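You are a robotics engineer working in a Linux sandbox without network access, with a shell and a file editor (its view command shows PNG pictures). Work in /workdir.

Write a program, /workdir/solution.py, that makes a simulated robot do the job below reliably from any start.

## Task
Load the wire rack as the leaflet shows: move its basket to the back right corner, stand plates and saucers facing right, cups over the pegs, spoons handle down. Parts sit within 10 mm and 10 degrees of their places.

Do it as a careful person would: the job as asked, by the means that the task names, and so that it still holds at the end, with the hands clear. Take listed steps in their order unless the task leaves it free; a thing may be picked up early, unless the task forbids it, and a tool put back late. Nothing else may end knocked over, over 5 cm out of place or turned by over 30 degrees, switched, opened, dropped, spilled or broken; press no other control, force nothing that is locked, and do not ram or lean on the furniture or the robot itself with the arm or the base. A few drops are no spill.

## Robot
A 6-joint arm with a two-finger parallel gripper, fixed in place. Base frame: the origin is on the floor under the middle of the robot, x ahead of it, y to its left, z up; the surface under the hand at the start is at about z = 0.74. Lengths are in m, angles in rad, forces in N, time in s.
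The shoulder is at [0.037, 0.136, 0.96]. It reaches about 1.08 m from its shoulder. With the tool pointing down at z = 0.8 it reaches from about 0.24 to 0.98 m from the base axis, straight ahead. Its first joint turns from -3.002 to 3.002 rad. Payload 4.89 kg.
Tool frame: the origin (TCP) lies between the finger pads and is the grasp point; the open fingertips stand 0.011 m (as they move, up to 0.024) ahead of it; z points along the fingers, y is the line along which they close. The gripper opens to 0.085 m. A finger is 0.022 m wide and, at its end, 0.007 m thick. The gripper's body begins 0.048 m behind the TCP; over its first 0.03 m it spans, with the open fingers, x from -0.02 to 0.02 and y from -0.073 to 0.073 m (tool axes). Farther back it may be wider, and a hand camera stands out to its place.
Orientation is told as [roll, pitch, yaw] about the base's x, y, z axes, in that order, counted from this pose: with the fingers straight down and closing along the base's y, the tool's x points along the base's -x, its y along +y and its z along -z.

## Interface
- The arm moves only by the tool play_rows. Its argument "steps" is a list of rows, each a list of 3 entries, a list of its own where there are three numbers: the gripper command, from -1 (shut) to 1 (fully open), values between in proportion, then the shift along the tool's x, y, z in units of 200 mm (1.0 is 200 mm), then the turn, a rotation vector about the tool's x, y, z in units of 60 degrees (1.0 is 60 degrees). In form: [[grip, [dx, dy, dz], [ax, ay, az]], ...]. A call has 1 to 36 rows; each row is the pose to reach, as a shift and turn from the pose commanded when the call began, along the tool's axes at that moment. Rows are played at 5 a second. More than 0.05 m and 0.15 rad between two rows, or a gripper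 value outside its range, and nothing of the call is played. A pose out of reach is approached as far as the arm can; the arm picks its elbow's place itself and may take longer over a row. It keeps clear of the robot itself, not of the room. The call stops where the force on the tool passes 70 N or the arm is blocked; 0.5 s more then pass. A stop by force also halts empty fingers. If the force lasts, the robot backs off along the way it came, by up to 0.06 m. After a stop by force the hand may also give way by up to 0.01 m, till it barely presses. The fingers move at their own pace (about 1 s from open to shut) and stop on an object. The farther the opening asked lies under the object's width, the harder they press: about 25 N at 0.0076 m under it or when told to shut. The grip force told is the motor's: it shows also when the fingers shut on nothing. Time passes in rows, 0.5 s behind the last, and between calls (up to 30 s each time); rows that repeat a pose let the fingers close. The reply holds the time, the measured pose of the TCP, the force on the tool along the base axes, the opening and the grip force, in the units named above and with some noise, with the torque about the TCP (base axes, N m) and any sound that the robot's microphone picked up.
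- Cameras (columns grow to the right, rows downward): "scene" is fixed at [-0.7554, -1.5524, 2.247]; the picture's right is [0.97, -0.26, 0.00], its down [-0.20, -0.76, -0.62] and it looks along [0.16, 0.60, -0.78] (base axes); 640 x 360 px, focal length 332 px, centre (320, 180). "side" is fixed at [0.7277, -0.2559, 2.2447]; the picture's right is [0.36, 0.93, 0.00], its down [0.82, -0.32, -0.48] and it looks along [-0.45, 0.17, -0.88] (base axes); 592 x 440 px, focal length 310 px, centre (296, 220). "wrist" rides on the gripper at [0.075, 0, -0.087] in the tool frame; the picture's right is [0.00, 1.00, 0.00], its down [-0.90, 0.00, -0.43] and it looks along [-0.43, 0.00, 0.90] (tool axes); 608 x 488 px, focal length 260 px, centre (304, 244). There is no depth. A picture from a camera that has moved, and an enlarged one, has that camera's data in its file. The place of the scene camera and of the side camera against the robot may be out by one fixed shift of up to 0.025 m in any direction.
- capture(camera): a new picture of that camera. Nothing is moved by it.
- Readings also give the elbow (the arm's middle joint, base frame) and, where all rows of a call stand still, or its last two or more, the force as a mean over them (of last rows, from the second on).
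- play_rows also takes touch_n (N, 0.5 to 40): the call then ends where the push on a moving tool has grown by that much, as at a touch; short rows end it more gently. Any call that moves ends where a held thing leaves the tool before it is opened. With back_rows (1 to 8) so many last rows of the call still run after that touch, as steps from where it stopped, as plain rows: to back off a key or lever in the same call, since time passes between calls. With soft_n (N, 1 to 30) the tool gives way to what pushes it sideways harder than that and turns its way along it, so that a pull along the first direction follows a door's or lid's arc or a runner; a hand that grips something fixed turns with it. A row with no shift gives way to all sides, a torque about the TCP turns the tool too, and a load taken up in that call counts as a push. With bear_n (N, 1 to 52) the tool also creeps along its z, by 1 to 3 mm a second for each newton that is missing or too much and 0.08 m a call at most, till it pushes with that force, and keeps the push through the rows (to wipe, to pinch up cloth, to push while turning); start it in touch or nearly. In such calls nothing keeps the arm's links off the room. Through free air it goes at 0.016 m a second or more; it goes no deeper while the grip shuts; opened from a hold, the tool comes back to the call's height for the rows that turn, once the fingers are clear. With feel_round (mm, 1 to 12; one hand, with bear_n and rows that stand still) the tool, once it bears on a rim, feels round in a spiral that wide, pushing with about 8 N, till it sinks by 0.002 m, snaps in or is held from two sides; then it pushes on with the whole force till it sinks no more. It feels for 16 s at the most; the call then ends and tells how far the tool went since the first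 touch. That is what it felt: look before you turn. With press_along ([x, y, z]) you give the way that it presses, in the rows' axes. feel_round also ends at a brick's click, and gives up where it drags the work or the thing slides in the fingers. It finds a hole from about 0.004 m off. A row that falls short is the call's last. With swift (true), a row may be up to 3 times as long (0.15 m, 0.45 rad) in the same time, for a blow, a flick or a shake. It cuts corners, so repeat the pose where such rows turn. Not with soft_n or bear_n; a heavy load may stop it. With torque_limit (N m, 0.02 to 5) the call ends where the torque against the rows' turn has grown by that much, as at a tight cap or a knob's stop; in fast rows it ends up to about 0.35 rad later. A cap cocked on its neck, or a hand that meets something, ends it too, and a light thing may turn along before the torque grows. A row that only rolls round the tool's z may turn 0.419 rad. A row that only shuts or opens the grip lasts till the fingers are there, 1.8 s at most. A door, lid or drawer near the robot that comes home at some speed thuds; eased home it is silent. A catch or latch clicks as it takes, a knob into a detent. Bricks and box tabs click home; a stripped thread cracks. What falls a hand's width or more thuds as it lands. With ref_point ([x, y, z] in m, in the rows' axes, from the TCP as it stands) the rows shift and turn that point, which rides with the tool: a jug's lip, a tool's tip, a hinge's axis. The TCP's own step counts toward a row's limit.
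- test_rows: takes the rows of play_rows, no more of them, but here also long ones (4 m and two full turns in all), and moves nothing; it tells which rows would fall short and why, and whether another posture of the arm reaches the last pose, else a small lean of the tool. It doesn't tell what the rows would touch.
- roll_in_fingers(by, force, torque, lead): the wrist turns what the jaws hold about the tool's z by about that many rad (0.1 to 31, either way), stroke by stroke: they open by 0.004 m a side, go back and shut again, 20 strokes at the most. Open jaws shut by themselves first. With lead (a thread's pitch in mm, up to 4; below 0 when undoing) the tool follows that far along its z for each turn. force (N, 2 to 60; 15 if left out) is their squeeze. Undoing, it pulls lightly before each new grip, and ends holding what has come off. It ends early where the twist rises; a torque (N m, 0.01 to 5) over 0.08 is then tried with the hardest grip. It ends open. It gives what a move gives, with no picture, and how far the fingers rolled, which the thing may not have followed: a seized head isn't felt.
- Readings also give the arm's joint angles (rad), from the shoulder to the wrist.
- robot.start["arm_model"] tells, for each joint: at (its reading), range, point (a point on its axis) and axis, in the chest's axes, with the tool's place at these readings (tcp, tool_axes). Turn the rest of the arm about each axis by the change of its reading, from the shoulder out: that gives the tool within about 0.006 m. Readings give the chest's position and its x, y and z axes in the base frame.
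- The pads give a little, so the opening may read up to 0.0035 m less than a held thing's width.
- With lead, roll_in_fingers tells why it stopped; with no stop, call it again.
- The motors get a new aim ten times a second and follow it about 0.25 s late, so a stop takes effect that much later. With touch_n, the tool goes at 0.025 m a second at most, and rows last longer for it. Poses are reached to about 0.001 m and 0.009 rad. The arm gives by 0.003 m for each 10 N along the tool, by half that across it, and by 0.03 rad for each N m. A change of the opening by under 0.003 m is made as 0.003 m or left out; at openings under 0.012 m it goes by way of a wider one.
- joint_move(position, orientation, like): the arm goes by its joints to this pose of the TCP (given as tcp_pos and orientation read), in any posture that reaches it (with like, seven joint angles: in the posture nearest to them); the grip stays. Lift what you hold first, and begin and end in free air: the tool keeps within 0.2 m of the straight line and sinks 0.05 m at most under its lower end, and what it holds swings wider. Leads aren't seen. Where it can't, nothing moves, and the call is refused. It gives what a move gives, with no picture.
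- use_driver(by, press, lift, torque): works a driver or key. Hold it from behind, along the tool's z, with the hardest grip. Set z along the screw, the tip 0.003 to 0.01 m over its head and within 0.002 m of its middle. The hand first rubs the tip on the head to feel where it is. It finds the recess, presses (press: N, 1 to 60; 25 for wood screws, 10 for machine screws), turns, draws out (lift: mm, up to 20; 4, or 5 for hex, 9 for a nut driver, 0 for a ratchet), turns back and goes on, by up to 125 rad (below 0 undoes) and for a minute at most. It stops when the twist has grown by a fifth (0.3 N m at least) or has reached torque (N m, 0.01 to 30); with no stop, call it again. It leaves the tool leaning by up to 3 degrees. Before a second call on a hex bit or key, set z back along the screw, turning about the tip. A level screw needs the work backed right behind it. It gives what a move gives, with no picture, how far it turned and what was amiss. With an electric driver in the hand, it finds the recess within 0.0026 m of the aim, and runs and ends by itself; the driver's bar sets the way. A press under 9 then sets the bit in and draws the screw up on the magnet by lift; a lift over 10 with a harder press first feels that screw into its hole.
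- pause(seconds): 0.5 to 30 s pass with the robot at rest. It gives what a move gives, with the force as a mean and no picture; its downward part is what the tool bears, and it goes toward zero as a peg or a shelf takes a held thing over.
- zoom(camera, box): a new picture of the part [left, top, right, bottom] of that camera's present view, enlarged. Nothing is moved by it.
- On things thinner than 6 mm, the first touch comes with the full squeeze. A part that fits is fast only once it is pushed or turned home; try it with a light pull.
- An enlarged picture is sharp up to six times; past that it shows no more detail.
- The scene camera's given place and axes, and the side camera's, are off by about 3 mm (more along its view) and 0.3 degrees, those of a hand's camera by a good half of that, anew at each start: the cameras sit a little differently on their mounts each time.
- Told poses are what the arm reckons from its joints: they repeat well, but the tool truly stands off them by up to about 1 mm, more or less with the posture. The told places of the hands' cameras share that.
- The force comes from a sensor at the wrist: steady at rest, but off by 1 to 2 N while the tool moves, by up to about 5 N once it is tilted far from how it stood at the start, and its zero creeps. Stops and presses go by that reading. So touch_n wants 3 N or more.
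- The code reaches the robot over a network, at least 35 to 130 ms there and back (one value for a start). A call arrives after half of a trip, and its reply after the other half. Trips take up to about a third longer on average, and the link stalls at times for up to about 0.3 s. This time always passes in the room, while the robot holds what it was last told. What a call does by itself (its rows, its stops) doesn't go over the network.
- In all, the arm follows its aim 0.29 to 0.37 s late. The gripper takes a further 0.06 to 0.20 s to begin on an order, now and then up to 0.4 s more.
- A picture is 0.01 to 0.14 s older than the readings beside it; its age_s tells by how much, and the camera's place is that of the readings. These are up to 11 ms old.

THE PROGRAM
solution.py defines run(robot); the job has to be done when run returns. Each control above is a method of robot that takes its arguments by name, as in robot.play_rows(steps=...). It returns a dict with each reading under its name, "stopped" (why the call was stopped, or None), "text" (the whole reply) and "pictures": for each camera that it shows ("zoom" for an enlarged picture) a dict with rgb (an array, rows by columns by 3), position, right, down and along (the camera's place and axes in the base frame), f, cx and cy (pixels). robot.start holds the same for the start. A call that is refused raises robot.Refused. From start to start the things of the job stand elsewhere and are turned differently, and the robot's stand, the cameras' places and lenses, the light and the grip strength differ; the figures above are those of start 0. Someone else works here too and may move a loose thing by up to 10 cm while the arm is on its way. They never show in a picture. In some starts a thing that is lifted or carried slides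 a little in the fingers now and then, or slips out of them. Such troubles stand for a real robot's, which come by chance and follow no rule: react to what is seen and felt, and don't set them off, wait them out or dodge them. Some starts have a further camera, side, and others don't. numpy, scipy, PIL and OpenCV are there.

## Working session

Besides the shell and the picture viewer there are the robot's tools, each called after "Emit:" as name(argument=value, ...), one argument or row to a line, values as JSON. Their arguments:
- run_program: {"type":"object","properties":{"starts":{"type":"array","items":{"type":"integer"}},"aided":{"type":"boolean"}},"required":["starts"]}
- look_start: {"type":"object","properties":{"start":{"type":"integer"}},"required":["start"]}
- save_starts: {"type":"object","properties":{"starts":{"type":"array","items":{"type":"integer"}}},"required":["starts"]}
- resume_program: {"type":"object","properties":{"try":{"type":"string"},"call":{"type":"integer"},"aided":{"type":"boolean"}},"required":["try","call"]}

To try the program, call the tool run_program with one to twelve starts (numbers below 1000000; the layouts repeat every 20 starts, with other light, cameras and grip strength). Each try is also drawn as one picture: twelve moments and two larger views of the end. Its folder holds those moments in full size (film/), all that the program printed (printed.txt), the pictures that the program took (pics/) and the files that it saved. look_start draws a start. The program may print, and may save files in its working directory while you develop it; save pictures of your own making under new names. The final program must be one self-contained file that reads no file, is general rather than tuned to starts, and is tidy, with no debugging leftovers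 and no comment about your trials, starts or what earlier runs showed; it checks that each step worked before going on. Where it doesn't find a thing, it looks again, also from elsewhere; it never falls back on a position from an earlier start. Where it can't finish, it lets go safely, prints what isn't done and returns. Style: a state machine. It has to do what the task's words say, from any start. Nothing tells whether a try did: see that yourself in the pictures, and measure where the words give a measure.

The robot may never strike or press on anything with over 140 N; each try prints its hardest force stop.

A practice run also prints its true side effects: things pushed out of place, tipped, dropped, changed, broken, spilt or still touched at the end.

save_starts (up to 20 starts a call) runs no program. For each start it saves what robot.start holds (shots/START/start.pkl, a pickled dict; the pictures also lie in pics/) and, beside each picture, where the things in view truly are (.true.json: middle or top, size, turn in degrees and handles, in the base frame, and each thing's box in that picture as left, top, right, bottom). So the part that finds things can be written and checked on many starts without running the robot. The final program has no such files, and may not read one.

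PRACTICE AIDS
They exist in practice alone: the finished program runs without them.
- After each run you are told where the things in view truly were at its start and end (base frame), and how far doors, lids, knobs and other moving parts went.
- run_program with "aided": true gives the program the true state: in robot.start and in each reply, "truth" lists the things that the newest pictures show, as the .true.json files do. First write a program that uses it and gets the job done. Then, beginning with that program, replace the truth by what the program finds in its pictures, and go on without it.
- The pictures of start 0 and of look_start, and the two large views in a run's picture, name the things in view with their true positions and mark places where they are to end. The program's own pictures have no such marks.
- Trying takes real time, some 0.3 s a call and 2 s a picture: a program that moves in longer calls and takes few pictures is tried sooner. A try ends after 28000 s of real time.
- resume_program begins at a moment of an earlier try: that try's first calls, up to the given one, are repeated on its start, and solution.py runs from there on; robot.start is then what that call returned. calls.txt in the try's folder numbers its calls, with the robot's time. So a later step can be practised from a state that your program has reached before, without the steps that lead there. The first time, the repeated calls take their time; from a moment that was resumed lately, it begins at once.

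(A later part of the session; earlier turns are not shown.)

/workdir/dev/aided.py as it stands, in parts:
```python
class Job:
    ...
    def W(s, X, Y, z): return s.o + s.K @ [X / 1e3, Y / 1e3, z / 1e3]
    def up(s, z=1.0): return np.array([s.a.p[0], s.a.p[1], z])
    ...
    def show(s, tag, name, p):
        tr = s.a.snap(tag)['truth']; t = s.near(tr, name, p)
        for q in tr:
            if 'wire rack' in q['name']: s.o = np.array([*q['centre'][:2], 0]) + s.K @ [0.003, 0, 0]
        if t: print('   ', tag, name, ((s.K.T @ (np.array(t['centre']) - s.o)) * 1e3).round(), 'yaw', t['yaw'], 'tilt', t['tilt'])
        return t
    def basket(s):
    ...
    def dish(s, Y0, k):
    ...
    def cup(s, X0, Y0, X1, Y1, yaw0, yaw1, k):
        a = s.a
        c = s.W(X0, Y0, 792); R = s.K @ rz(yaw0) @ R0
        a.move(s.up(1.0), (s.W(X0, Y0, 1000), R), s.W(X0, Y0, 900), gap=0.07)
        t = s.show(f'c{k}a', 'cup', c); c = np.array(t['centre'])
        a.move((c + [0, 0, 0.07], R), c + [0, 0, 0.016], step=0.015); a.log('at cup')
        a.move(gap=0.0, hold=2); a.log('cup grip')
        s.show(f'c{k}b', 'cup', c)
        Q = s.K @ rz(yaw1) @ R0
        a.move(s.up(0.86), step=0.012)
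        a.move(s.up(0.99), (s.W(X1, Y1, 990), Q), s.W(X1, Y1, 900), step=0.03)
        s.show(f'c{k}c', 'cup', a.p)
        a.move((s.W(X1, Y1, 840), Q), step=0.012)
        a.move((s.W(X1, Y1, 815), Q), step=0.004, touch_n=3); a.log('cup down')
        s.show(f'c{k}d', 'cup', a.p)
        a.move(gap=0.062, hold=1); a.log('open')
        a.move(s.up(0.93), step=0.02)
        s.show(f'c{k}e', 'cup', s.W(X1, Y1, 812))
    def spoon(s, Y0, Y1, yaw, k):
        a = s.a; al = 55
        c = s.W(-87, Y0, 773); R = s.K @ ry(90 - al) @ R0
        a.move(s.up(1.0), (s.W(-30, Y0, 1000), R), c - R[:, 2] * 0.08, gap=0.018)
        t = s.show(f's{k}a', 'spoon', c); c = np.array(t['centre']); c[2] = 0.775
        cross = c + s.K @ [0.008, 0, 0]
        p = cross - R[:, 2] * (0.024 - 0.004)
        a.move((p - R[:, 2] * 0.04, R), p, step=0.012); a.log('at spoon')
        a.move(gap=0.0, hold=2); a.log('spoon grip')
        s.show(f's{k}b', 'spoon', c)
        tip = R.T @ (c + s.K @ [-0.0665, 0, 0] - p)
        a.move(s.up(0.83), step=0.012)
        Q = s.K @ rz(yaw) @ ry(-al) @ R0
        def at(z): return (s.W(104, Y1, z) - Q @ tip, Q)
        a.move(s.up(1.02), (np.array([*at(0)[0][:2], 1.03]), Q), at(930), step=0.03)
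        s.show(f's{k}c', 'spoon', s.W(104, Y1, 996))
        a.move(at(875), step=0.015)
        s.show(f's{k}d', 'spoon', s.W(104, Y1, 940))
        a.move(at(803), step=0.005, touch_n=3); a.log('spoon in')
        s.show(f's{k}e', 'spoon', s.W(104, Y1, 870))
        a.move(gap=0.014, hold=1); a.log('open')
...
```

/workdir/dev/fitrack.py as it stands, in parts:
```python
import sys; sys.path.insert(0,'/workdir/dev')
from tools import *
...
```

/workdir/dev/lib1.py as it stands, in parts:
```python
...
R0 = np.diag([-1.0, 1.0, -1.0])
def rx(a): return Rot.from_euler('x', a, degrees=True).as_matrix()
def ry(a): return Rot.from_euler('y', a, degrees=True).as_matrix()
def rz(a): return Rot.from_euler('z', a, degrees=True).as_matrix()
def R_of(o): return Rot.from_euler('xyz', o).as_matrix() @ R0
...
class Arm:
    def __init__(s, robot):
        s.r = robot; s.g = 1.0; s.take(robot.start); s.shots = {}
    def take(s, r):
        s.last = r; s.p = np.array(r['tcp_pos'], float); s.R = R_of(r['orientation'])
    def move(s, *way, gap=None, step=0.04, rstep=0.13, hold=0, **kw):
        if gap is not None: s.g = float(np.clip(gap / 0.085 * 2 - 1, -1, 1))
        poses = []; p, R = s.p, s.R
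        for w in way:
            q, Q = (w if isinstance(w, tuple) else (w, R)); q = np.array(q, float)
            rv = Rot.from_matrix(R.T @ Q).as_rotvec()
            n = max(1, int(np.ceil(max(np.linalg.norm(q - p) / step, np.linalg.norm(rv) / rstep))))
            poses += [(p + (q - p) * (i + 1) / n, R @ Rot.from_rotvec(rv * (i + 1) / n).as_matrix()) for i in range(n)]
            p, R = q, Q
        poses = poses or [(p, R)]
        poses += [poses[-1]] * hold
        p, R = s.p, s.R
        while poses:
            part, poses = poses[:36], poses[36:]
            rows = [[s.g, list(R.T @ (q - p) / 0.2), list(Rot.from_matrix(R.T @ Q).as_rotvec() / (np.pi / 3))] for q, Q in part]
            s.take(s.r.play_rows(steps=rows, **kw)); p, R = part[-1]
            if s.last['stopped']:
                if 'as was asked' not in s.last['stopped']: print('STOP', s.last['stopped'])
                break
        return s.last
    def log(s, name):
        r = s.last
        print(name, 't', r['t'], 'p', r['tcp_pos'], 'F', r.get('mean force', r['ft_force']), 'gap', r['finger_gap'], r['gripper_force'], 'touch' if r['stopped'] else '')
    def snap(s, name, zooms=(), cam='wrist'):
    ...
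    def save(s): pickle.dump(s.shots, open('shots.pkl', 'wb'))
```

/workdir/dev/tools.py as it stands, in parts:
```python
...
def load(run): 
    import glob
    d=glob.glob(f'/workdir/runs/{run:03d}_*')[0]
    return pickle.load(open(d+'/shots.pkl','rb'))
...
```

View /tmp/m.png

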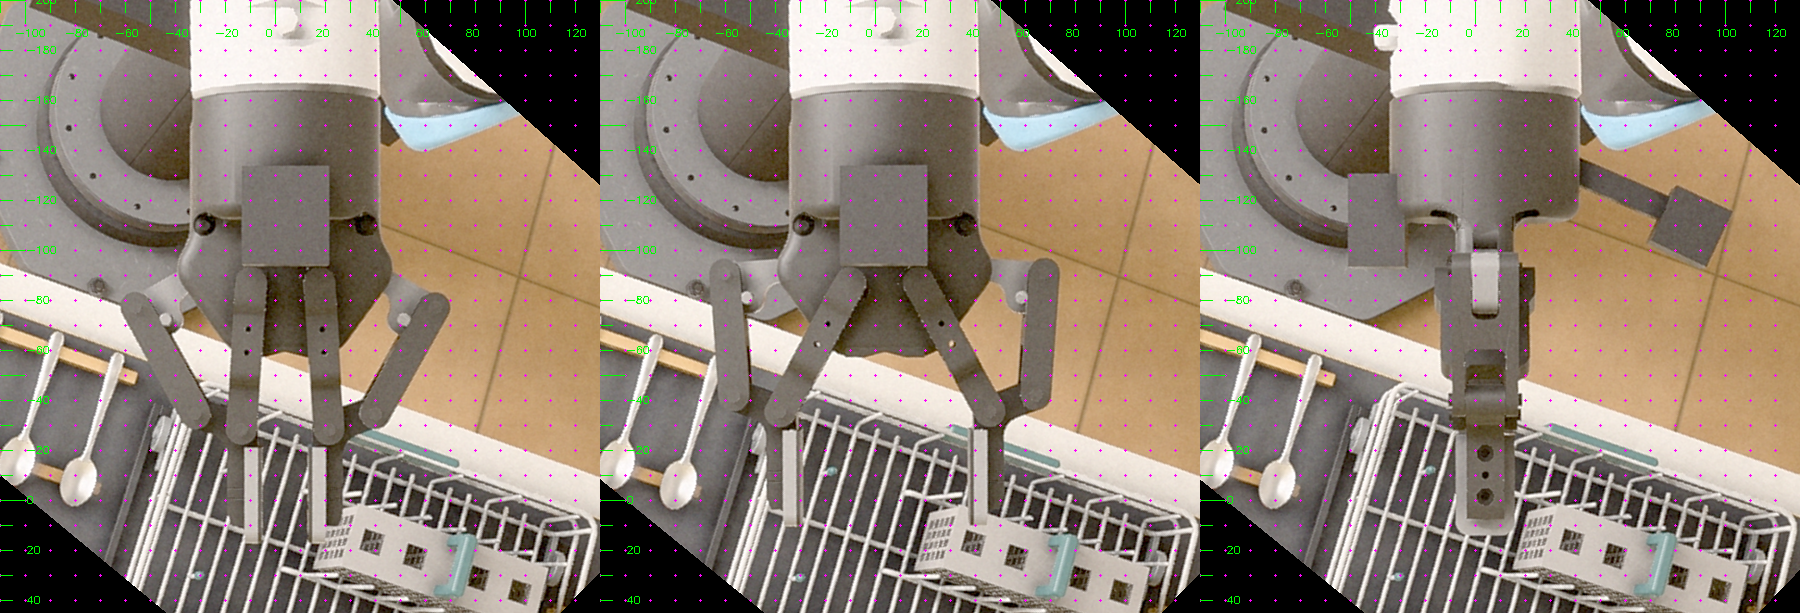

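```bash
cd /workdir
python3 - <<'EOF'
s=open('dev/aided.py').read()
s=s.replace("tr = s.a.snap(tag)['truth']","tr = s.a.last['truth']")
s=s.replace("""        a.move((c + [0, 0, 0.07], R), c + [0, 0, 0.016], step=0.015); a.log('at cup')
""","""        for h in (0.09, 0.07, 0.055):
            a.move((c + [0, 0, h], R), step=0.015); c = np.array(s.show(f'c{k}a', 'cup', c)['centre'])
        a.move((c + [0, 0, 0.055], R), c + [0, 0, 0.012], step=0.015); a.log('at cup')
""")
s=s.replace("R = s.K @ ry(90 - al) @ R0","R = s.K @ rx(12 if Y0 > -250 else 0) @ ry(90 - al) @ R0")
s=s.replace("Q = s.K @ rz(yaw) @ ry(-al) @ R0","Q = s.K @ rz(yaw) @ ry(-al) @ R0")
open('/tmp/aided2.py','w').write(s)
s=open('dev/lib1.py').read()
s=s.replace("s.g = 1.0; s.take","s.g = 1.0; s.hist = []; s.take").replace("s.last = r; s.p","s.hist.append({k: v for k, v in r.items() if k not in ('pictures', 'text')}); s.last = r; s.p")
s=s.replace("print('STOP', s.last['stopped'])","print('STOP', s.last['t'], s.last['stopped']); s.take(s.r.pause(seconds=1.5)); raise Exception('stop')")
open('/tmp/lib2.py','w').write(s)
EOF
cat /tmp/lib2.py /tmp/aided2.py > solution.py; cat >> solution.py <<'EOF'
def run(robot):
    global print
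    f = open('log.txt', 'w')
    def print(*a): f.write(' '.join(map(str, a)) + '\n'); f.flush()
    b = [t for t in robot.start['truth'] if 'basket' in t['name']][0]
    yaw = b['yaw'] + 90
    o = np.array(b['centre']) - rz(yaw) @ [-0.058, 0.057, 0]
    j = Job(robot, o, yaw)
    j.a.move((j.W(30, 0, 1200), j.D)); j.a.snap('top')
    try:
        j.basket()
        for k, Y in enumerate([261, 296, 399, 224, 327, 362]): j.dish(Y, k)
        j.cup(30, -265, 85, 126, 0, 135, 0)
        j.cup(118, -265, 85, 36, 0, 90, 1)
        j.cup(30, -365, 5, -126, 0, 45, 2)
        j.cup(118, -365, -85, -126, 0, -45, 3)
        j.spoon(-396, -19, 25, 0)
        j.spoon(-343, -57, 0, 1)
        j.spoon(-290, -113, 0, 2)
        j.spoon(-237, -151, 0, 3)
    except Exception as e:
        print('EXC', repr(e))
        j.a.move(j.up(1.1)); j.a.snap('end')
    pickle.dump(j.a.hist, open('hist.pkl', 'wb')); j.a.save()
EOF
```

```text
(no output)
```

Emit:
run_program(
  starts=[7,8,9,10,11,12,13,14],
  aided=true,
)

```text
start 7: the program ran to its end; ended at 186 s after 92 calls; force stops 0; side effects: none; picture: runs/013_start7/film.png
truly, at the start (base frame, m): slotted basket middle [0.58, 0.142, 0.844], turned -90.0 degrees; tea plate middle [0.608, 0.346, 0.845], turned -90.0 degrees; tea plate middle [0.608, 0.484, 0.845], turned -90.0 degrees; tea plate middle [0.608, 0.381, 0.845], turned -90.0 degrees; small saucer middle [0.608, 0.309, 0.835], turned -90.0 degrees; small saucer middle [0.608, 0.447, 0.835], turned -90.0 degrees; small saucer middle [0.608, 0.412, 0.835], turned -90.0 degrees; demitasse cup middle [0.668, -0.18, 0.792], turned -90.0 degrees; coffee spoon middle [0.552, -0.152, 0.773], turned 0.0 degrees; demitasse cup middle [0.668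, -0.28, 0.792], turned -90.0 degrees; coffee spoon middle [0.551, -0.205, 0.773], turned 0.0 degrees; demitasse cup middle [0.756, -0.18, 0.792], turned -90.0 degrees; coffee spoon middle [0.551, -0.258, 0.773], turned 0.0 degrees; demitasse cup middle [0.756, -0.28, 0.792], turned -90.0 degrees; coffee spoon middle [0.551, -0.311, 0.773], turned 0.0 degrees; small wire rack middle [0.635, 0.085, 0.814], turned -90.0 degrees
truly, at the end (base frame, m): slotted basket middle [0.741, -0.001, 0.844], turned -90.0 degrees; tea plate middle [0.58, 0.231, 0.86], turned -89.0 degrees; tea plate middle [0.58, 0.169, 0.86], turned -90.0 degrees; tea plate middle [0.58, 0.2, 0.86], turned -89.0 degrees; small saucer middle [0.58, 0.136, 0.849], turned -88.0 degrees; small saucer middle [0.58, 0.074, 0.849], turned -91.0 degrees; small saucer middle [0.58, 0.105, 0.849], turned -90.0 degrees; demitasse cup middle [0.723, 0.21, 0.812], turned 45.0 degrees; coffee spoon middle [0.552, -0.152, 0.773], turned 0.0 degrees; demitasse cup middle [0.668, -0.28, 0.792], turned -90.0 degrees; coffee spoon middle [0.552, -0.205, 0.773], turned 0.0 degrees; demitasse cup middle [0.756, -0.182, 0.792], turned -90.0 degrees; coffee spoon middle [0.552, -0.258, 0.773], turned 0.0 degrees; demitasse cup middle [0.756, -0.28, 0.792], turned -90.0 degrees; coffee spoon middle [0.552, -0.311, 0.773], turned 0.0 degrees; small wire rack middle [0.635, 0.085, 0.814], turned -90.0 degrees

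start 8: the program ran to its end; ended at 433 s after 186 calls; force stops 0; side effects: none; picture: runs/013_start8/film.png
truly, at the start (base frame, m): slotted basket middle [0.53, 0.192, 0.844], turned -90.0 degrees; tea plate middle [0.558, 0.396, 0.845], turned -90.0 degrees; tea plate middle [0.558, 0.534, 0.845], turned -90.0 degrees; tea plate middle [0.558, 0.431, 0.845], turned -90.0 degrees; small saucer middle [0.558, 0.359, 0.835], turned -90.0 degrees; small saucer middle [0.558, 0.497, 0.835], turned -90.0 degrees; small saucer middle [0.558, 0.462, 0.835], turned -90.0 degrees; demitasse cup middle [0.618, -0.13, 0.792], turned -90.0 degrees; coffee spoon middle [0.502, -0.102, 0.773], turned 0.0 degrees; demitasse cup middle [0.618, -0.23, 0.792], turned -90.0 degrees; coffee spoon middle [0.502, -0.155, 0.773], turned 0.0 degrees; demitasse cup middle [0.706, -0.13, 0.792], turned -90.0 degrees; coffee spoon middle [0.502, -0.208, 0.773], turned 0.0 degrees; demitasse cup middle [0.706, -0.23, 0.792], turned -90.0 degrees; coffee spoon middle [0.502, -0.261, 0.773], turned 0.0 degrees; small wire rack middle [0.585, 0.135, 0.814], turned -90.0 degrees
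truly, at the end (base frame, m): slotted basket middle [0.688, 0.049, 0.844], turned -89.0 degrees; tea plate middle [0.53, 0.28, 0.859], turned -90.0 degrees; tea plate middle [0.53, 0.219, 0.86], turned -93.0 degrees; tea plate middle [0.53, 0.25, 0.86], turned -87.0 degrees; small saucer middle [0.53, 0.186, 0.849], turned -90.0 degrees; small saucer middle [0.53, 0.124, 0.849], turned -87.0 degrees; small saucer middle [0.53, 0.156, 0.849], turned -90.0 degrees; demitasse cup middle [0.674, 0.261, 0.812], turned 46.0 degrees; coffee spoon middle [0.693, -0.02, 0.851], turned -91.0 degrees; demitasse cup middle [0.594, 0.009, 0.812], turned -45.0 degrees; coffee spoon middle [0.681, 0.025, 0.851], turned 169.0 degrees; demitasse cup middle [0.673, 0.17, 0.812], turned 0.0 degrees; coffee spoon middle [0.681, 0.075, 0.85], turned -142.0 degrees; demitasse cup middle [0.503, 0.008, 0.812], turned -135.0 degrees; coffee spoon middle [0.691, 0.112, 0.851], turned -50.0 degrees; small wire rack middle [0.585, 0.135, 0.814], turned -90.0 degrees

start 9: the program ran to its end; ended at 407 s after 186 calls; force stops 0; side effects: none; picture: runs/013_start9/film.png
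truly, at the start (base frame, m): slotted basket middle [0.53, 0.242, 0.844], turned -90.0 degrees; tea plate middle [0.558, 0.446, 0.845], turned -90.0 degrees; tea plate middle [0.558, 0.584, 0.845], turned -90.0 degrees; tea plate middle [0.558, 0.481, 0.845], turned -90.0 degrees; small saucer middle [0.558, 0.409, 0.835], turned -90.0 degrees; small saucer middle [0.558, 0.547, 0.835], turned -90.0 degrees; small saucer middle [0.558, 0.512, 0.835], turned -90.0 degrees; demitasse cup middle [0.618, -0.08, 0.792], turned -90.0 degrees; coffee spoon middle [0.502, -0.052, 0.773], turned 0.0 degrees; demitasse cup middle [0.618, -0.18, 0.792], turned -90.0 degrees; coffee spoon middle [0.502, -0.105, 0.773], turned 0.0 degrees; demitasse cup middle [0.706, -0.08, 0.792], turned -90.0 degrees; coffee spoon middle [0.502, -0.158, 0.773], turned 0.0 degrees; demitasse cup middle [0.706, -0.18, 0.792], turned -90.0 degrees; coffee spoon middle [0.502, -0.211, 0.773], turned 0.0 degrees; small wire rack middle [0.585, 0.185, 0.814], turned -90.0 degrees
truly, at the end (base frame, m): slotted basket middle [0.691, 0.099, 0.844], turned -90.0 degrees; tea plate middle [0.53, 0.331, 0.86], turned -89.0 degrees; tea plate middle [0.53, 0.269, 0.86], turned -91.0 degrees; tea plate middle [0.53, 0.3, 0.86], turned -93.0 degrees; small saucer middle [0.53, 0.236, 0.849], turned -87.0 degrees; small saucer middle [0.53, 0.173, 0.848], turned -92.0 degrees; small saucer middle [0.53, 0.205, 0.849], turned -94.0 degrees; demitasse cup middle [0.672, 0.312, 0.812], turned 45.0 degrees; coffee spoon middle [0.693, 0.029, 0.851], turned -93.0 degrees; demitasse cup middle [0.593, 0.059, 0.812], turned -45.0 degrees; coffee spoon middle [0.684, 0.07, 0.851], turned 158.0 degrees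; demitasse cup middle [0.672, 0.22, 0.812], turned 0.0 degrees; coffee spoon middle [0.684, 0.129, 0.85], turned 129.0 degrees; demitasse cup middle [0.503, 0.059, 0.812], turned -134.0 degrees; coffee spoon middle [0.695, 0.161, 0.851], turned -57.0 degrees; small wire rack middle [0.585, 0.185, 0.814], turned -90.0 degrees

start 10: the program ran to its end; ended at 420 s after 186 calls; force stops 0; side effects: none; picture: runs/013_start10/film.png
truly, at the start (base frame, m): slotted basket middle [0.53, 0.242, 0.844], turned -90.0 degrees; tea plate middle [0.558, 0.446, 0.845], turned -90.0 degrees; tea plate middle [0.558, 0.584, 0.845], turned -90.0 degrees; tea plate middle [0.558, 0.481, 0.845], turned -90.0 degrees; small saucer middle [0.558, 0.409, 0.835], turned -90.0 degrees; small saucer middle [0.558, 0.547, 0.835], turned -90.0 degrees; small saucer middle [0.558, 0.512, 0.835], turned -90.0 degrees; demitasse cup middle [0.618, -0.08, 0.792], turned -90.0 degrees; coffee spoon middle [0.502, -0.052, 0.773], turned 0.0 degrees; demitasse cup middle [0.618, -0.18, 0.792], turned -90.0 degrees; coffee spoon middle [0.501, -0.105, 0.773], turned 0.0 degrees; demitasse cup middle [0.706, -0.08, 0.792], turned -90.0 degrees; coffee spoon middle [0.501, -0.158, 0.773], turned 0.0 degrees; demitasse cup middle [0.706, -0.18, 0.792], turned -90.0 degrees; coffee spoon middle [0.501, -0.211, 0.773], turned 0.0 degrees
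truly, at the end (base frame, m): slotted basket middle [0.694, 0.099, 0.844], turned -91.0 degrees; tea plate middle [0.53, 0.331, 0.86], turned -94.0 degrees; tea plate middle [0.53, 0.269, 0.86], turned -92.0 degrees; tea plate middle [0.53, 0.3, 0.86], turned -88.0 degrees; small saucer middle [0.53, 0.236, 0.849], turned -92.0 degrees; small saucer middle [0.53, 0.174, 0.849], turned -85.0 degrees; small saucer middle [0.53, 0.205, 0.849], turned -91.0 degrees; demitasse cup middle [0.673, 0.311, 0.812], turned 45.0 degrees; coffee spoon middle [0.692, 0.029, 0.852], turned -91.0 degrees; demitasse cup middle [0.593, 0.059, 0.812], turned -45.0 degrees; coffee spoon middle [0.685, 0.067, 0.852], turned 166.0 degrees; demitasse cup middle [0.673, 0.22, 0.812], turned 0.0 degrees; coffee spoon middle [0.687, 0.13, 0.851], turned 179.0 degrees; demitasse cup middle [0.503, 0.059, 0.812], turned -135.0 degrees; coffee spoon middle [0.698, 0.161, 0.851], turned -49.0 degrees; small wire rack middle [0.585, 0.185, 0.814], turned -90.0 degrees

start 11: the program ran to its end; ended at 117 s after 59 calls; force stops 0; side effects: none; picture: runs/013_start11/film.png
truly, at the start (base frame, m): slotted basket middle [0.58, 0.292, 0.844], turned -90.0 degrees; tea plate middle [0.608, 0.496, 0.845], turned -90.0 degrees; tea plate middle [0.608, 0.634, 0.845], turned -90.0 degrees; tea plate middle [0.608, 0.531, 0.845], turned -90.0 degrees; small saucer middle [0.608, 0.459, 0.835], turned -90.0 degrees; small saucer middle [0.608, 0.597, 0.835], turned -90.0 degrees; small saucer middle [0.608, 0.562, 0.835], turned -90.0 degrees; demitasse cup middle [0.668, -0.03, 0.792], turned -90.0 degrees; coffee spoon middle [0.552, -0.002, 0.773], turned 0.0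 degrees; demitasse cup middle [0.668, -0.13, 0.792], turned -90.0 degrees; coffee spoon middle [0.552, -0.055, 0.773], turned 0.0 degrees; demitasse cup middle [0.756, -0.03, 0.792], turned -90.0 degrees; coffee spoon middle [0.552, -0.108, 0.773], turned 0.0 degrees; demitasse cup middle [0.756, -0.13, 0.792], turned -90.0 degrees; coffee spoon middle [0.552, -0.161, 0.773], turned 0.0 degrees; small wire rack middle [0.635, 0.235, 0.814], turned -90.0 degrees
truly, at the end (base frame, m): slotted basket middle [0.742, 0.148, 0.844], turned -90.0 degrees; tea plate middle [0.58, 0.359, 0.861], turned 88.0 degrees; tea plate middle [0.58, 0.365, 0.861], turned 86.0 degrees; tea plate middle [0.58, 0.337, 0.862], turned 87.0 degrees; small saucer middle [0.58, 0.284, 0.848], turned -82.0 degrees; small saucer middle [0.608, 0.597, 0.835], turned -90.0 degrees; small saucer middle [0.608, 0.562, 0.835], turned -86.0 degrees; demitasse cup middle [0.668, -0.03, 0.792], turned -90.0 degrees; coffee spoon middle [0.552, -0.002, 0.773], turned 0.0 degrees; demitasse cup middle [0.668, -0.13, 0.792], turned -90.0 degrees; coffee spoon middle [0.552, -0.055, 0.773], turned 0.0 degrees; demitasse cup middle [0.756, -0.03, 0.792], turned -90.0 degrees; coffee spoon middle [0.552, -0.108, 0.773], turned 0.0 degrees; demitasse cup middle [0.756, -0.13, 0.792], turned -90.0 degrees; coffee spoon middle [0.552, -0.161, 0.773], turned 0.0 degrees

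start 12: the program ran to its end; ended at 422 s after 186 calls; force stops 0; side effects: none; picture: runs/013_start12/film.png
truly, at the start (base frame, m): slotted basket middle [0.53, 0.192, 0.844], turned -90.0 degrees; tea plate middle [0.558, 0.396, 0.845], turned -90.0 degrees; tea plate middle [0.558, 0.534, 0.845], turned -90.0 degrees; tea plate middle [0.558, 0.431, 0.845], turned -90.0 degrees; small saucer middle [0.558, 0.359, 0.835], turned -90.0 degrees; small saucer middle [0.558, 0.497, 0.835], turned -90.0 degrees; small saucer middle [0.558, 0.462, 0.835], turned -90.0 degrees; demitasse cup middle [0.618, -0.13, 0.792], turned -90.0 degrees; coffee spoon middle [0.502, -0.102, 0.773], turned 0.0 degrees; demitasse cup middle [0.618, -0.23, 0.792], turned -90.0 degrees; coffee spoon middle [0.501, -0.155, 0.773], turned 0.0 degrees; demitasse cup middle [0.706, -0.13, 0.792], turned -90.0 degrees; coffee spoon middle [0.501, -0.208, 0.773], turned 0.0 degrees; demitasse cup middle [0.706, -0.23, 0.792], turned -90.0 degrees; coffee spoon middle [0.501, -0.261, 0.773], turned 0.0 degrees; small wire rack middle [0.585, 0.135, 0.814], turned -90.0 degrees
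truly, at the end (base frame, m): slotted basket middle [0.69, 0.051, 0.844], turned -90.0 degrees; tea plate middle [0.53, 0.281, 0.86], turned -89.0 degrees; tea plate middle [0.53, 0.219, 0.86], turned -94.0 degrees; tea plate middle [0.53, 0.25, 0.86], turned -87.0 degrees; small saucer middle [0.53, 0.186, 0.849], turned -85.0 degrees; small saucer middle [0.53, 0.122, 0.848], turned -91.0 degrees; small saucer middle [0.53, 0.155, 0.849], turned -88.0 degrees; demitasse cup middle [0.673, 0.261, 0.812], turned 45.0 degrees; coffee spoon middle [0.683, -0.02, 0.851], turned -135.0 degrees; demitasse cup middle [0.593, 0.008, 0.812], turned -45.0 degrees; coffee spoon middle [0.683, 0.027, 0.851], turned 153.0 degrees; demitasse cup middle [0.673, 0.171, 0.812], turned 0.0 degrees; coffee spoon middle [0.683, 0.074, 0.851], turned -157.0 degrees; demitasse cup middle [0.503, 0.009, 0.812], turned -135.0 degrees; coffee spoon middle [0.683, 0.119, 0.85], turned 129.0 degrees; small wire rack middle [0.585, 0.135, 0.814], turned -90.0 degrees

start 13: the program ran to its end; ended at 415 s after 186 calls; force stops 0; side effects: none; picture: runs/013_start13/film.png
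truly, at the start (base frame, m): slotted basket middle [0.58, 0.142, 0.844], turned -90.0 degrees; tea plate middle [0.608, 0.346, 0.845], turned -90.0 degrees; tea plate middle [0.608, 0.484, 0.845], turned -90.0 degrees; tea plate middle [0.608, 0.381, 0.845], turned -90.0 degrees; small saucer middle [0.608, 0.309, 0.835], turned -90.0 degrees; small saucer middle [0.608, 0.447, 0.835], turned -90.0 degrees; small saucer middle [0.608, 0.412, 0.835], turned -90.0 degrees; demitasse cup middle [0.668, -0.18, 0.792], turned -90.0 degrees; coffee spoon middle [0.552, -0.152, 0.773], turned 0.0 degrees; demitasse cup middle [0.668, -0.28, 0.792], turned -90.0 degrees; coffee spoon middle [0.552, -0.205, 0.773], turned 0.0 degrees; demitasse cup middle [0.756, -0.18, 0.792], turned -90.0 degrees; coffee spoon middle [0.552, -0.258, 0.773], turned 0.0 degrees; demitasse cup middle [0.756, -0.28, 0.792], turned -90.0 degrees; coffee spoon middle [0.552, -0.311, 0.773], turned 0.0 degrees; small wire rack middle [0.635, 0.085, 0.814], turned -90.0 degrees
truly, at the end (base frame, m): slotted basket middle [0.743, 0.001, 0.844], turned -90.0 degrees; tea plate middle [0.58, 0.231, 0.86], turned -84.0 degrees; tea plate middle [0.58, 0.169, 0.86], turned -90.0 degrees; tea plate middle [0.58, 0.2, 0.86], turned -88.0 degrees; small saucer middle [0.58, 0.136, 0.849], turned -81.0 degrees; small saucer middle [0.58, 0.074, 0.849], turned -89.0 degrees; small saucer middle [0.58, 0.104, 0.848], turned -90.0 degrees; demitasse cup middle [0.724, 0.211, 0.812], turned 45.0 degrees; coffee spoon middle [0.743, -0.062, 0.852], turned 92.0 degrees; demitasse cup middle [0.643, -0.042, 0.812], turned -45.0 degrees; coffee spoon middle [0.746, -0.03, 0.851], turned -67.0 degrees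; demitasse cup middle [0.723, 0.122, 0.812], turned 0.0 degrees; coffee spoon middle [0.742, 0.028, 0.852], turned -92.0 degrees; demitasse cup middle [0.552, -0.041, 0.812], turned -135.0 degrees; coffee spoon middle [0.746, 0.064, 0.852], turned -56.0 degrees; small wire rack middle [0.635, 0.085, 0.814], turned -90.0 degrees

start 14: the program ran to its end; ended at 417 s after 186 calls; force stops 0; side effects: none; picture: runs/013_start14/film.png
truly, at the start (base frame, m): slotted basket middle [0.48, 0.242, 0.844], turned -90.0 degrees; tea plate middle [0.508, 0.446, 0.845], turned -90.0 degrees; tea plate middle [0.508, 0.584, 0.845], turned -90.0 degrees; tea plate middle [0.508, 0.481, 0.845], turned -90.0 degrees; small saucer middle [0.508, 0.409, 0.835], turned -90.0 degrees; small saucer middle [0.508, 0.547, 0.835], turned -90.0 degrees; small saucer middle [0.508, 0.512, 0.835], turned -90.0 degrees; demitasse cup middle [0.568, -0.08, 0.792], turned -90.0 degrees; coffee spoon middle [0.452, -0.052, 0.773], turned 0.0 degrees; demitasse cup middle [0.568, -0.18, 0.792], turned -90.0 degrees; coffee spoon middle [0.451, -0.105, 0.773], turned 0.0 degrees; demitasse cup middle [0.656, -0.08, 0.792], turned -90.0 degrees; coffee spoon middle [0.451, -0.158, 0.773], turned 0.0 degrees; demitasse cup middle [0.656, -0.18, 0.792], turned -90.0 degrees; coffee spoon middle [0.451, -0.211, 0.773], turned 0.0 degrees; small wire rack middle [0.535, 0.185, 0.814], turned -90.0 degrees
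truly, at the end (base frame, m): slotted basket middle [0.638, 0.098, 0.844], turned -98.0 degrees; tea plate middle [0.48, 0.331, 0.86], turned -90.0 degrees; tea plate middle [0.48, 0.269, 0.86], turned -87.0 degrees; tea plate middle [0.48, 0.3, 0.86], turned -87.0 degrees; small saucer middle [0.48, 0.236, 0.849], turned -87.0 degrees; small saucer middle [0.48, 0.174, 0.849], turned -90.0 degrees; small saucer middle [0.48, 0.203, 0.848], turned -88.0 degrees; demitasse cup middle [0.623, 0.311, 0.812], turned 46.0 degrees; coffee spoon middle [0.703, 0.052, 0.787], turned 34.0 degrees; demitasse cup middle [0.544, 0.058, 0.812], turned -45.0 degrees; coffee spoon middle [0.637, 0.068, 0.85], turned -69.0 degrees; demitasse cup middle [0.623, 0.222, 0.812], turned 0.0 degrees; coffee spoon middle [0.643, 0.124, 0.852], turned -86.0 degrees; demitasse cup middle [0.453, 0.059, 0.812], turned -135.0 degrees; coffee spoon middle [0.648, 0.164, 0.85], turned 66.0 degrees; small wire rack middle [0.535, 0.185, 0.814], turned -90.0 degrees
```

```bash
cd /workdir; for s in 7 11; do echo == $s; tail -9 runs/013_start$s/log.txt; done; echo == 14; tail -42 runs/013_start14/log.txt | head -60 | cut -c1-110 | tail -17; grep -E "d[012]e" runs/013_start11/log.txt; cat > /tmp/a.py <<'EOF'
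import sys; sys.path.insert(0,'/workdir/dev')
import pickle, numpy as np
from lib1 import *
# jumps of things that are not near the hand
for st in range(7,15):
    H=pickle.load(open(f'/workdir/runs/013_start{st}/hist.pkl','rb'))[1:]
    for a,b in zip(H,H[1:]):
        if len(a['truth'])!=len(b['truth']): continue
        for p,q in zip(a['truth'],b['truth']):
            d=np.subtract(q['centre'],p['centre'])
            held=a['gripper_force']>10 and b['gripper_force']>10 and np.linalg.norm(np.subtract(p['centre'],a['tcp_pos']))<0.09
            if a['gripper_force']<10 and b['gripper_force']<10 and np.linalg.norm(d)>.012:
                print(st,'moved',a['t'],b['t'],p['name'],p['centre'],q['centre'],q['yaw'],q['tilt'],'tcp',a['tcp_pos'],b['tcp_pos'])
            if held and np.linalg.norm(d)>.008:
                u=R_of(b['orientation']).T@np.subtract(q['centre'],b['tcp_pos'])-R_of(a['orientation']).T@np.subtract(p['centre'],a['tcp_pos'])
                if np.linalg.norm(u)>.0025: print(st,'slide',a['t'],b['t'],p['name'],(u*1e3).round(),p['tilt'],q['tilt'])
EOF
python3 /tmp/a.py
```

```text
== 7
    c1a cup [ 118. -265.  792.] yaw -90.0 tilt 0
    c1a cup [ 118. -265.  792.] yaw -90.0 tilt 0
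    c1a cup [ 118. -265.  792.] yaw -90.0 tilt 0
    c1a cup [ 118. -265.  792.] yaw -90.0 tilt 0
at cup t 178.7 p [0.7556, -0.179, 0.8044] F [-0.4, 0.9, 0.1] gap 0.0704 0.0 
cup grip t 180.6 p [0.7556, -0.1789, 0.8046] F [-0.13, 0.57, 0.47] gap 0.053 40.1 
    c1b cup [ 118. -265.  792.] yaw -90.0 tilt 0
STOP 182.1 stopped in row 5: the held thing left the tool; the commanded pose is now the measured one
EXC Exception('stop')
== 11
open t 102.9 p [0.5805, 0.2909, 0.9291] F [1.02, -0.25, 0.34] gap 0.022 0.1 
    d3e saucer [-58.  50. 848.] yaw -82.0 tilt 76
    d4a saucer [-30. 328. 835.] yaw -90.0 tilt 74
at dish t 108.7 p [0.6081, 0.5735, 0.9004] F [1.0, 0.3, 0.3] gap 0.0248 0.0 
dish grip t 110.7 p [0.6079, 0.5733, 0.9007] F [0.68, -0.35, 0.58] gap 0.004 32.0 
    d4b saucer [-30. 328. 835.] yaw -90.0 tilt 75
dish lift t 112.4 p [0.6086, 0.5819, 0.9491] F [0.7, 0.8, -2.0] gap 0.004 31.6 
STOP 114.0 stopped in row 5: the held thing left the tool; the commanded pose is now the measured one
EXC Exception('stop')
== 14
    s3a spoon [ -86. -237.  773.] yaw 0.0 tilt 0
at spoon t 380.8 p [0.472, -0.0551, 0.7918] F [0.2, -0.6, 1.8] gap 0.018 0.1 
spoon grip t 382.6 p [0.4713, -0.0551, 0.7921] F [0.21, -0.76, 2.78] gap 0.0068 21.2 
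    s3b spoon [ -86. -237.  774.] yaw 0.0 tilt 4
    s3c spoon [ 106. -151.  997.] yaw 85.0 tilt 90
    s3d spoon [ 107. -152.  941.] yaw 82.0 tilt 90
spoon in t 392.2 p [0.6265, 0.0339, 0.9499] F [-2.8, 2.2, 1.5] gap 0.0068 21.1 touch
    s3e spoon [  99. -117.  850.] yaw -69.0 tilt 106
open t 393.6 p [0.6265, 0.0339, 0.95] F [-2.65, 2.17, 0.06] gap 0.014 0.0 
    s3f spoon [  99. -117.  850.] yaw -69.0 tilt 106
    s3g spoon [  99. -117.  850.] yaw -69.0 tilt 106
    s3h spoon [  99. -117.  850.] yaw -69.0 tilt 106
regrip t 403.1 p [0.6421, 0.034, 0.9145] F [-0.34, 0.21, 0.84] gap 0.0 17.5 
    s3i spoon [  99. -117.  850.] yaw -69.0 tilt 106
set t 413.0 p [0.6416, 0.034, 0.905] F [-0.6, 0.8, 1.0] gap 0.0 18.4 
    s3j spoon [  99. -117.  850.] yaw -69.0 tilt 106
    s3k spoon [  99. -117.  850.] yaw -69.0 tilt 106
    d0e plate [-58. 146. 860.] yaw -92.0 tilt 79
    d1e plate [-58. 115. 860.] yaw -87.0 tilt 78
    d2e plate [-58.  93. 862.] yaw 89.0 tilt 102
7 moved 58.4 61.3 small wire rack [0.635, 0.085, 0.814] [0.655, 0.375, 0.585] -90.0 0 tcp [0.5804, 0.1989, 0.9963] [0.6082, 0.4941, 0.9685]
7 slide 66.8 71.7 tea plate [0. 0. 3.] 75 84
7 slide 87.5 91.5 small saucer [ 0. -0.  7.] 76 85
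7 moved 102.7 104.3 small wire rack [0.635, 0.085, 0.814] [0.655, 0.375, 0.585] -90.0 0 tcp [0.608, 0.4157, 0.9504] [0.6077, 0.4233, 0.8999]
7 moved 121.4 124.9 small wire rack [0.635, 0.085, 0.814] [0.655, 0.375, 0.585] -90.0 0 tcp [0.5797, 0.0977, 0.9744] [0.607, 0.4512, 0.9505]
7 moved 150.2 151.7 small wire rack [0.635, 0.085, 0.814] [0.645, -0.205, 0.566] -90.0 0 tcp [0.6681, -0.18, 0.8471] [0.6683, -0.1802, 0.8036]
7 moved 166.4 168.3 rack kit board [0.638, 0.085, 0.796] [0.635, 0.085, 0.814] -90.0 0 tcp [0.7223, 0.2109, 0.8238] [0.7237, 0.2112, 0.9297]
7 moved 176.1 177.2 small wire rack [0.635, 0.085, 0.814] [0.645, -0.205, 0.566] -90.0 0 tcp [0.7558, -0.1801, 0.8626] [0.7563, -0.1803, 0.8464]
8 moved 158.3 160.0 small wire rack [0.585, 0.135, 0.814] [0.68, -0.24, 0.564] 0.0 0 tcp [0.6181, -0.1298, 0.8472] [0.6177, -0.1299, 0.8034]
8 moved 175.6 177.6 rack kit board [0.588, 0.135, 0.796] [0.585, 0.135, 0.814] -90.0 0 tcp [0.6736, 0.2612, 0.8234] [0.6735, 0.2606, 0.9298]
8 moved 185.8 186.9 small wire rack [0.585, 0.135, 0.814] [0.68, -0.24, 0.564] 0.0 0 tcp [0.7061, -0.13, 0.8616] [0.706, -0.1301, 0.847]
8 moved 202.6 204.6 rack kit board [0.588, 0.135, 0.796] [0.585, 0.135, 0.814] -90.0 0 tcp [0.673, 0.1711, 0.8279] [0.6735, 0.1711, 0.9297]
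8 moved 204.6 209.0 small wire rack [0.585, 0.135, 0.814] [0.68, -0.24, 0.564] 0.0 0 tcp [0.6735, 0.1711, 0.9297] [0.6198, -0.2307, 0.8996]
8 moved 229.9 233.2 small wire rack [0.585, 0.135, 0.814] [0.68, -0.24, 0.564] 0.0 0 tcp [0.5932, 0.0096, 0.9303] [0.7064, -0.23, 0.8995]
8 moved 254.5 258.4 small wire rack [0.585, 0.135, 0.814] [0.68, -0.24, 0.564] 0.0 0 tcp [0.5025, 0.0093, 0.9299] [0.5465, -0.2614, 0.8387]
8 moved 298.3 303.0 small wire rack [0.585, 0.135, 0.814] [0.68, -0.24, 0.564] 0.0 0 tcp [0.6918, 0.1164, 0.9791] [0.5467, -0.2093, 0.8409]
8 moved 347.2 349.2 small wire rack [0.585, 0.135, 0.814] [0.68, -0.24, 0.564] 0.0 0 tcp [0.547, -0.1551, 0.8384] [0.5216, -0.1548, 0.7914]
9 moved 148.6 150.1 small wire rack [0.585, 0.185, 0.814] [0.588, 0.185, 0.796] -90.0 0 tcp [0.6175, -0.0802, 0.8472] [0.6177, -0.0801, 0.8037]
9 moved 164.6 166.5 rack kit board [0.588, 0.185, 0.796] [0.585, 0.185, 0.814] -90.0 0 tcp [0.6729, 0.3111, 0.8235] [0.6726, 0.3109, 0.9302]
9 moved 166.5 172.0 small wire rack [0.585, 0.185, 0.814] [0.937, 0.106, 0.873] -78.0 0 tcp [0.6726, 0.3109, 0.9302] [0.7059, -0.0806, 0.8994]
9 moved 189.9 191.8 rack kit board [0.588, 0.185, 0.796] [0.585, 0.185, 0.814] -90.0 0 tcp [0.6729, 0.2206, 0.8273] [0.6727, 0.2203, 0.9294]
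9 moved 199.4 200.8 small wire rack [0.585, 0.185, 0.814] [0.588, 0.185, 0.796] -90.0 0 tcp [0.6178, -0.1806, 0.8468] [0.6185, -0.18, 0.8043]
9 moved 215.3 218.3 small wire rack [0.585, 0.185, 0.814] [0.937, 0.106, 0.873] -78.0 0 tcp [0.5931, 0.0596, 0.9299] [0.7064, -0.1805, 0.9002]
10 moved 60.4 63.3 small wire rack [0.585, 0.185, 0.814] [0.605, 0.475, 0.585] -90.0 0 tcp [0.5303, 0.2989, 0.9956] [0.5583, 0.594, 0.9692]
10 moved 105.9 107.5 small wire rack [0.585, 0.185, 0.814] [0.605, 0.475, 0.585] -90.0 0 tcp [0.558, 0.5162, 0.9485] [0.5585, 0.5228, 0.9003]
10 moved 124.3 127.9 small wire rack [0.585, 0.185, 0.814] [0.605, 0.475, 0.585] -90.0 0 tcp [0.5296, 0.1971, 0.9751] [0.5571, 0.5508, 0.948]
10 moved 153.5 155.1 small wire rack [0.585, 0.185, 0.814] [0.595, -0.105, 0.566] -90.0 0 tcp [0.6184, -0.0802, 0.8469] [0.6172, -0.08, 0.8048]
10 moved 170.1 172.1 rack kit board [0.588, 0.185, 0.796] [0.585, 0.185, 0.814] -90.0 0 tcp [0.6732, 0.3111, 0.8246] [0.6726, 0.3108, 0.9302]
10 moved 172.1 177.6 small wire rack [0.585, 0.185, 0.814] [0.924, 0.112, 0.873] -105.0 0 tcp [0.6726, 0.3108, 0.9302] [0.7056, -0.0805, 0.8997]
10 moved 181.1 182.6 rack leaflet [0.924, 0.112, 0.873] [0.595, -0.105, 0.566] -90.0 0 tcp [0.7054, -0.0803, 0.8468] [0.7069, -0.0796, 0.8044]
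10 moved 196.3 198.2 rack kit board [0.588, 0.185, 0.796] [0.585, 0.185, 0.814] -90.0 0 tcp [0.6728, 0.2205, 0.8279] [0.6729, 0.2206, 0.9301]
10 moved 198.2 202.6 small wire rack [0.585, 0.185, 0.814] [0.595, -0.105, 0.566] -90.0 0 tcp [0.6729, 0.2206, 0.9301] [0.6186, -0.1805, 0.8996]
10 moved 206.1 207.6 ribbed salt cap [0.595, -0.105, 0.566] [0.68, -0.19, 0.564] 0.0 0 tcp [0.618, -0.1803, 0.8473] [0.618, -0.1805, 0.8046]
10 moved 222.4 225.6 small wire rack [0.585, 0.185, 0.814] [0.68, -0.19, 0.564] 0.0 0 tcp [0.5931, 0.0588, 0.9302] [0.7062, -0.1805, 0.9]
10 moved 245.6 249.4 small wire rack [0.585, 0.185, 0.814] [0.595, -0.105, 0.566] -90.0 0 tcp [0.5028, 0.0591, 0.9302] [0.5481, -0.2112, 0.8388]
10 moved 287.9 292.4 small wire rack [0.585, 0.185, 0.814] [0.595, -0.105, 0.566] -90.0 0 tcp [0.6921, 0.1657, 0.9806] [0.547, -0.1578, 0.8372]
10 moved 331.9 336.4 small wire rack [0.585, 0.185, 0.814] [0.595, -0.105, 0.566] -90.0 0 tcp [0.6914, 0.1279, 0.9796] [0.5468, -0.1048, 0.8388]
10 moved 380.6 382.6 small wire rack [0.585, 0.185, 0.814] [0.595, -0.105, 0.566] -90.0 0 tcp [0.5482, -0.0668, 0.8378] [0.5211, -0.0556, 0.7912]
11 slide 27.2 30.8 tea plate [0. 0. 3.] 75 84
11 slide 89.8 91.7 small saucer [-1. -1. 12.] 75 74
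11 slide 112.4 114.0 small saucer [ -1. -43. 155.] 76 75
12 slide 68.5 73.5 tea plate [0. 0. 5.] 75 85
12 moved 153.6 155.2 small wire rack [0.585, 0.135, 0.814] [0.588, 0.135, 0.796] -90.0 0 tcp [0.6178, -0.1296, 0.8467] [0.6181, -0.1304, 0.8041]
12 moved 170.5 172.4 rack kit board [0.588, 0.135, 0.796] [0.585, 0.135, 0.814] -90.0 0 tcp [0.673, 0.2608, 0.8242] [0.673, 0.2607, 0.9303]
12 moved 172.4 178.0 small wire rack [0.585, 0.135, 0.814] [0.934, 0.05, 0.873] -89.0 0 tcp [0.673, 0.2607, 0.9303] [0.7067, -0.1298, 0.8985]
12 moved 178.0 179.1 demitasse cup [0.706, -0.13, 0.792] [0.649, -0.116, 0.792] -90.0 0 tcp [0.7067, -0.1298, 0.8985] [0.7064, -0.1296, 0.8822]
12 moved 179.1 180.9 rack leaflet [0.934, 0.05, 0.873] [0.585, 0.135, 0.814] -90.0 0 tcp [0.7064, -0.1296, 0.8822] [0.6488, -0.116, 0.8621]
12 moved 182.1 183.6 small wire rack [0.585, 0.135, 0.814] [0.588, 0.135, 0.796] -90.0 0 tcp [0.6489, -0.116, 0.8466] [0.6489, -0.1161, 0.8039]
12 moved 197.3 199.3 rack kit board [0.588, 0.135, 0.796] [0.585, 0.135, 0.814] -90.0 0 tcp [0.6728, 0.1703, 0.8273] [0.6729, 0.1703, 0.9294]
12 moved 207.0 208.6 small wire rack [0.585, 0.135, 0.814] [0.588, 0.135, 0.796] -90.0 0 tcp [0.6184, -0.2292, 0.8473] [0.6185, -0.2304, 0.8036]
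12 moved 224.0 227.1 small wire rack [0.585, 0.135, 0.814] [0.934, 0.05, 0.873] -89.0 0 tcp [0.5937, 0.0087, 0.93] [0.7066, -0.2297, 0.9009]
12 slide 344.2 349.2 coffee spoon [ 1. -1.  2.] 0 89
13 moved 151.2 152.8 small wire rack [0.635, 0.085, 0.814] [0.638, 0.085, 0.796] -90.0 0 tcp [0.6684, -0.1799, 0.8475] [0.6679, -0.18, 0.8039]
13 moved 167.8 169.7 rack kit board [0.638, 0.085, 0.796] [0.635, 0.085, 0.814] -90.0 0 tcp [0.723, 0.2111, 0.8238] [0.7234, 0.2102, 0.9302]
13 moved 177.5 178.4 small wire rack [0.635, 0.085, 0.814] [0.638, 0.085, 0.796] -90.0 0 tcp [0.7561, -0.1799, 0.8616] [0.7565, -0.1801, 0.8474]
13 moved 193.6 195.5 rack kit board [0.638, 0.085, 0.796] [0.635, 0.085, 0.814] -90.0 0 tcp [0.7229, 0.1213, 0.8278] [0.7232, 0.1211, 0.93]
13 moved 203.0 204.6 small wire rack [0.635, 0.085, 0.814] [0.638, 0.085, 0.796] -90.0 0 tcp [0.6682, -0.2799, 0.8475] [0.6679, -0.2802, 0.8036]
13 moved 224.7 225.9 small wire rack [0.635, 0.085, 0.814] [0.638, 0.085, 0.796] -90.0 0 tcp [0.7564, -0.2803, 0.8628] [0.7558, -0.2797, 0.8459]
13 slide 316.7 322.6 coffee spoon [68.  4. 29.] 91 98
14 moved 152.9 154.5 small wire rack [0.535, 0.185, 0.814] [0.538, 0.185, 0.796] -90.0 0 tcp [0.5682, -0.0804, 0.8471] [0.5677, -0.0798, 0.8034]
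14 moved 169.4 171.3 rack kit board [0.538, 0.185, 0.796] [0.535, 0.185, 0.814] -90.0 0 tcp [0.6233, 0.3113, 0.8235] [0.6226, 0.3106, 0.9299]
14 moved 171.3 176.9 small wire rack [0.535, 0.185, 0.814] [0.895, 0.108, 0.873] -88.0 0 tcp [0.6226, 0.3106, 0.9299] [0.6548, -0.0804, 0.8983]
14 moved 195.6 197.6 rack kit board [0.538, 0.185, 0.796] [0.535, 0.185, 0.814] -90.0 0 tcp [0.6229, 0.2215, 0.8277] [0.6233, 0.2214, 0.9299]
14 moved 205.4 207.0 small wire rack [0.535, 0.185, 0.814] [0.538, 0.185, 0.796] -90.0 0 tcp [0.5676, -0.1801, 0.8462] [0.5683, -0.18, 0.8044]
14 moved 222.3 225.5 small wire rack [0.535, 0.185, 0.814] [0.895, 0.108, 0.873] -88.0 0 tcp [0.5424, 0.0588, 0.9303] [0.6572, -0.18, 0.8999]
14 slide 321.0 327.0 coffee spoon [68.  0. 31.] 92 107
14 moved 351.8 353.4 coffee spoon [0.639, 0.072, 0.93] [0.635, 0.067, 0.852] -53.0 97 tcp [0.6255, 0.0718, 0.9507] [0.6108, 0.072, 0.9509]
14 moved 395.2 399.1 coffee spoon [0.645, 0.032, 0.93] [0.703, 0.052, 0.787] 34.0 52 tcp [0.6113, 0.0337, 0.9495] [0.6414, 0.0346, 0.9706]
```

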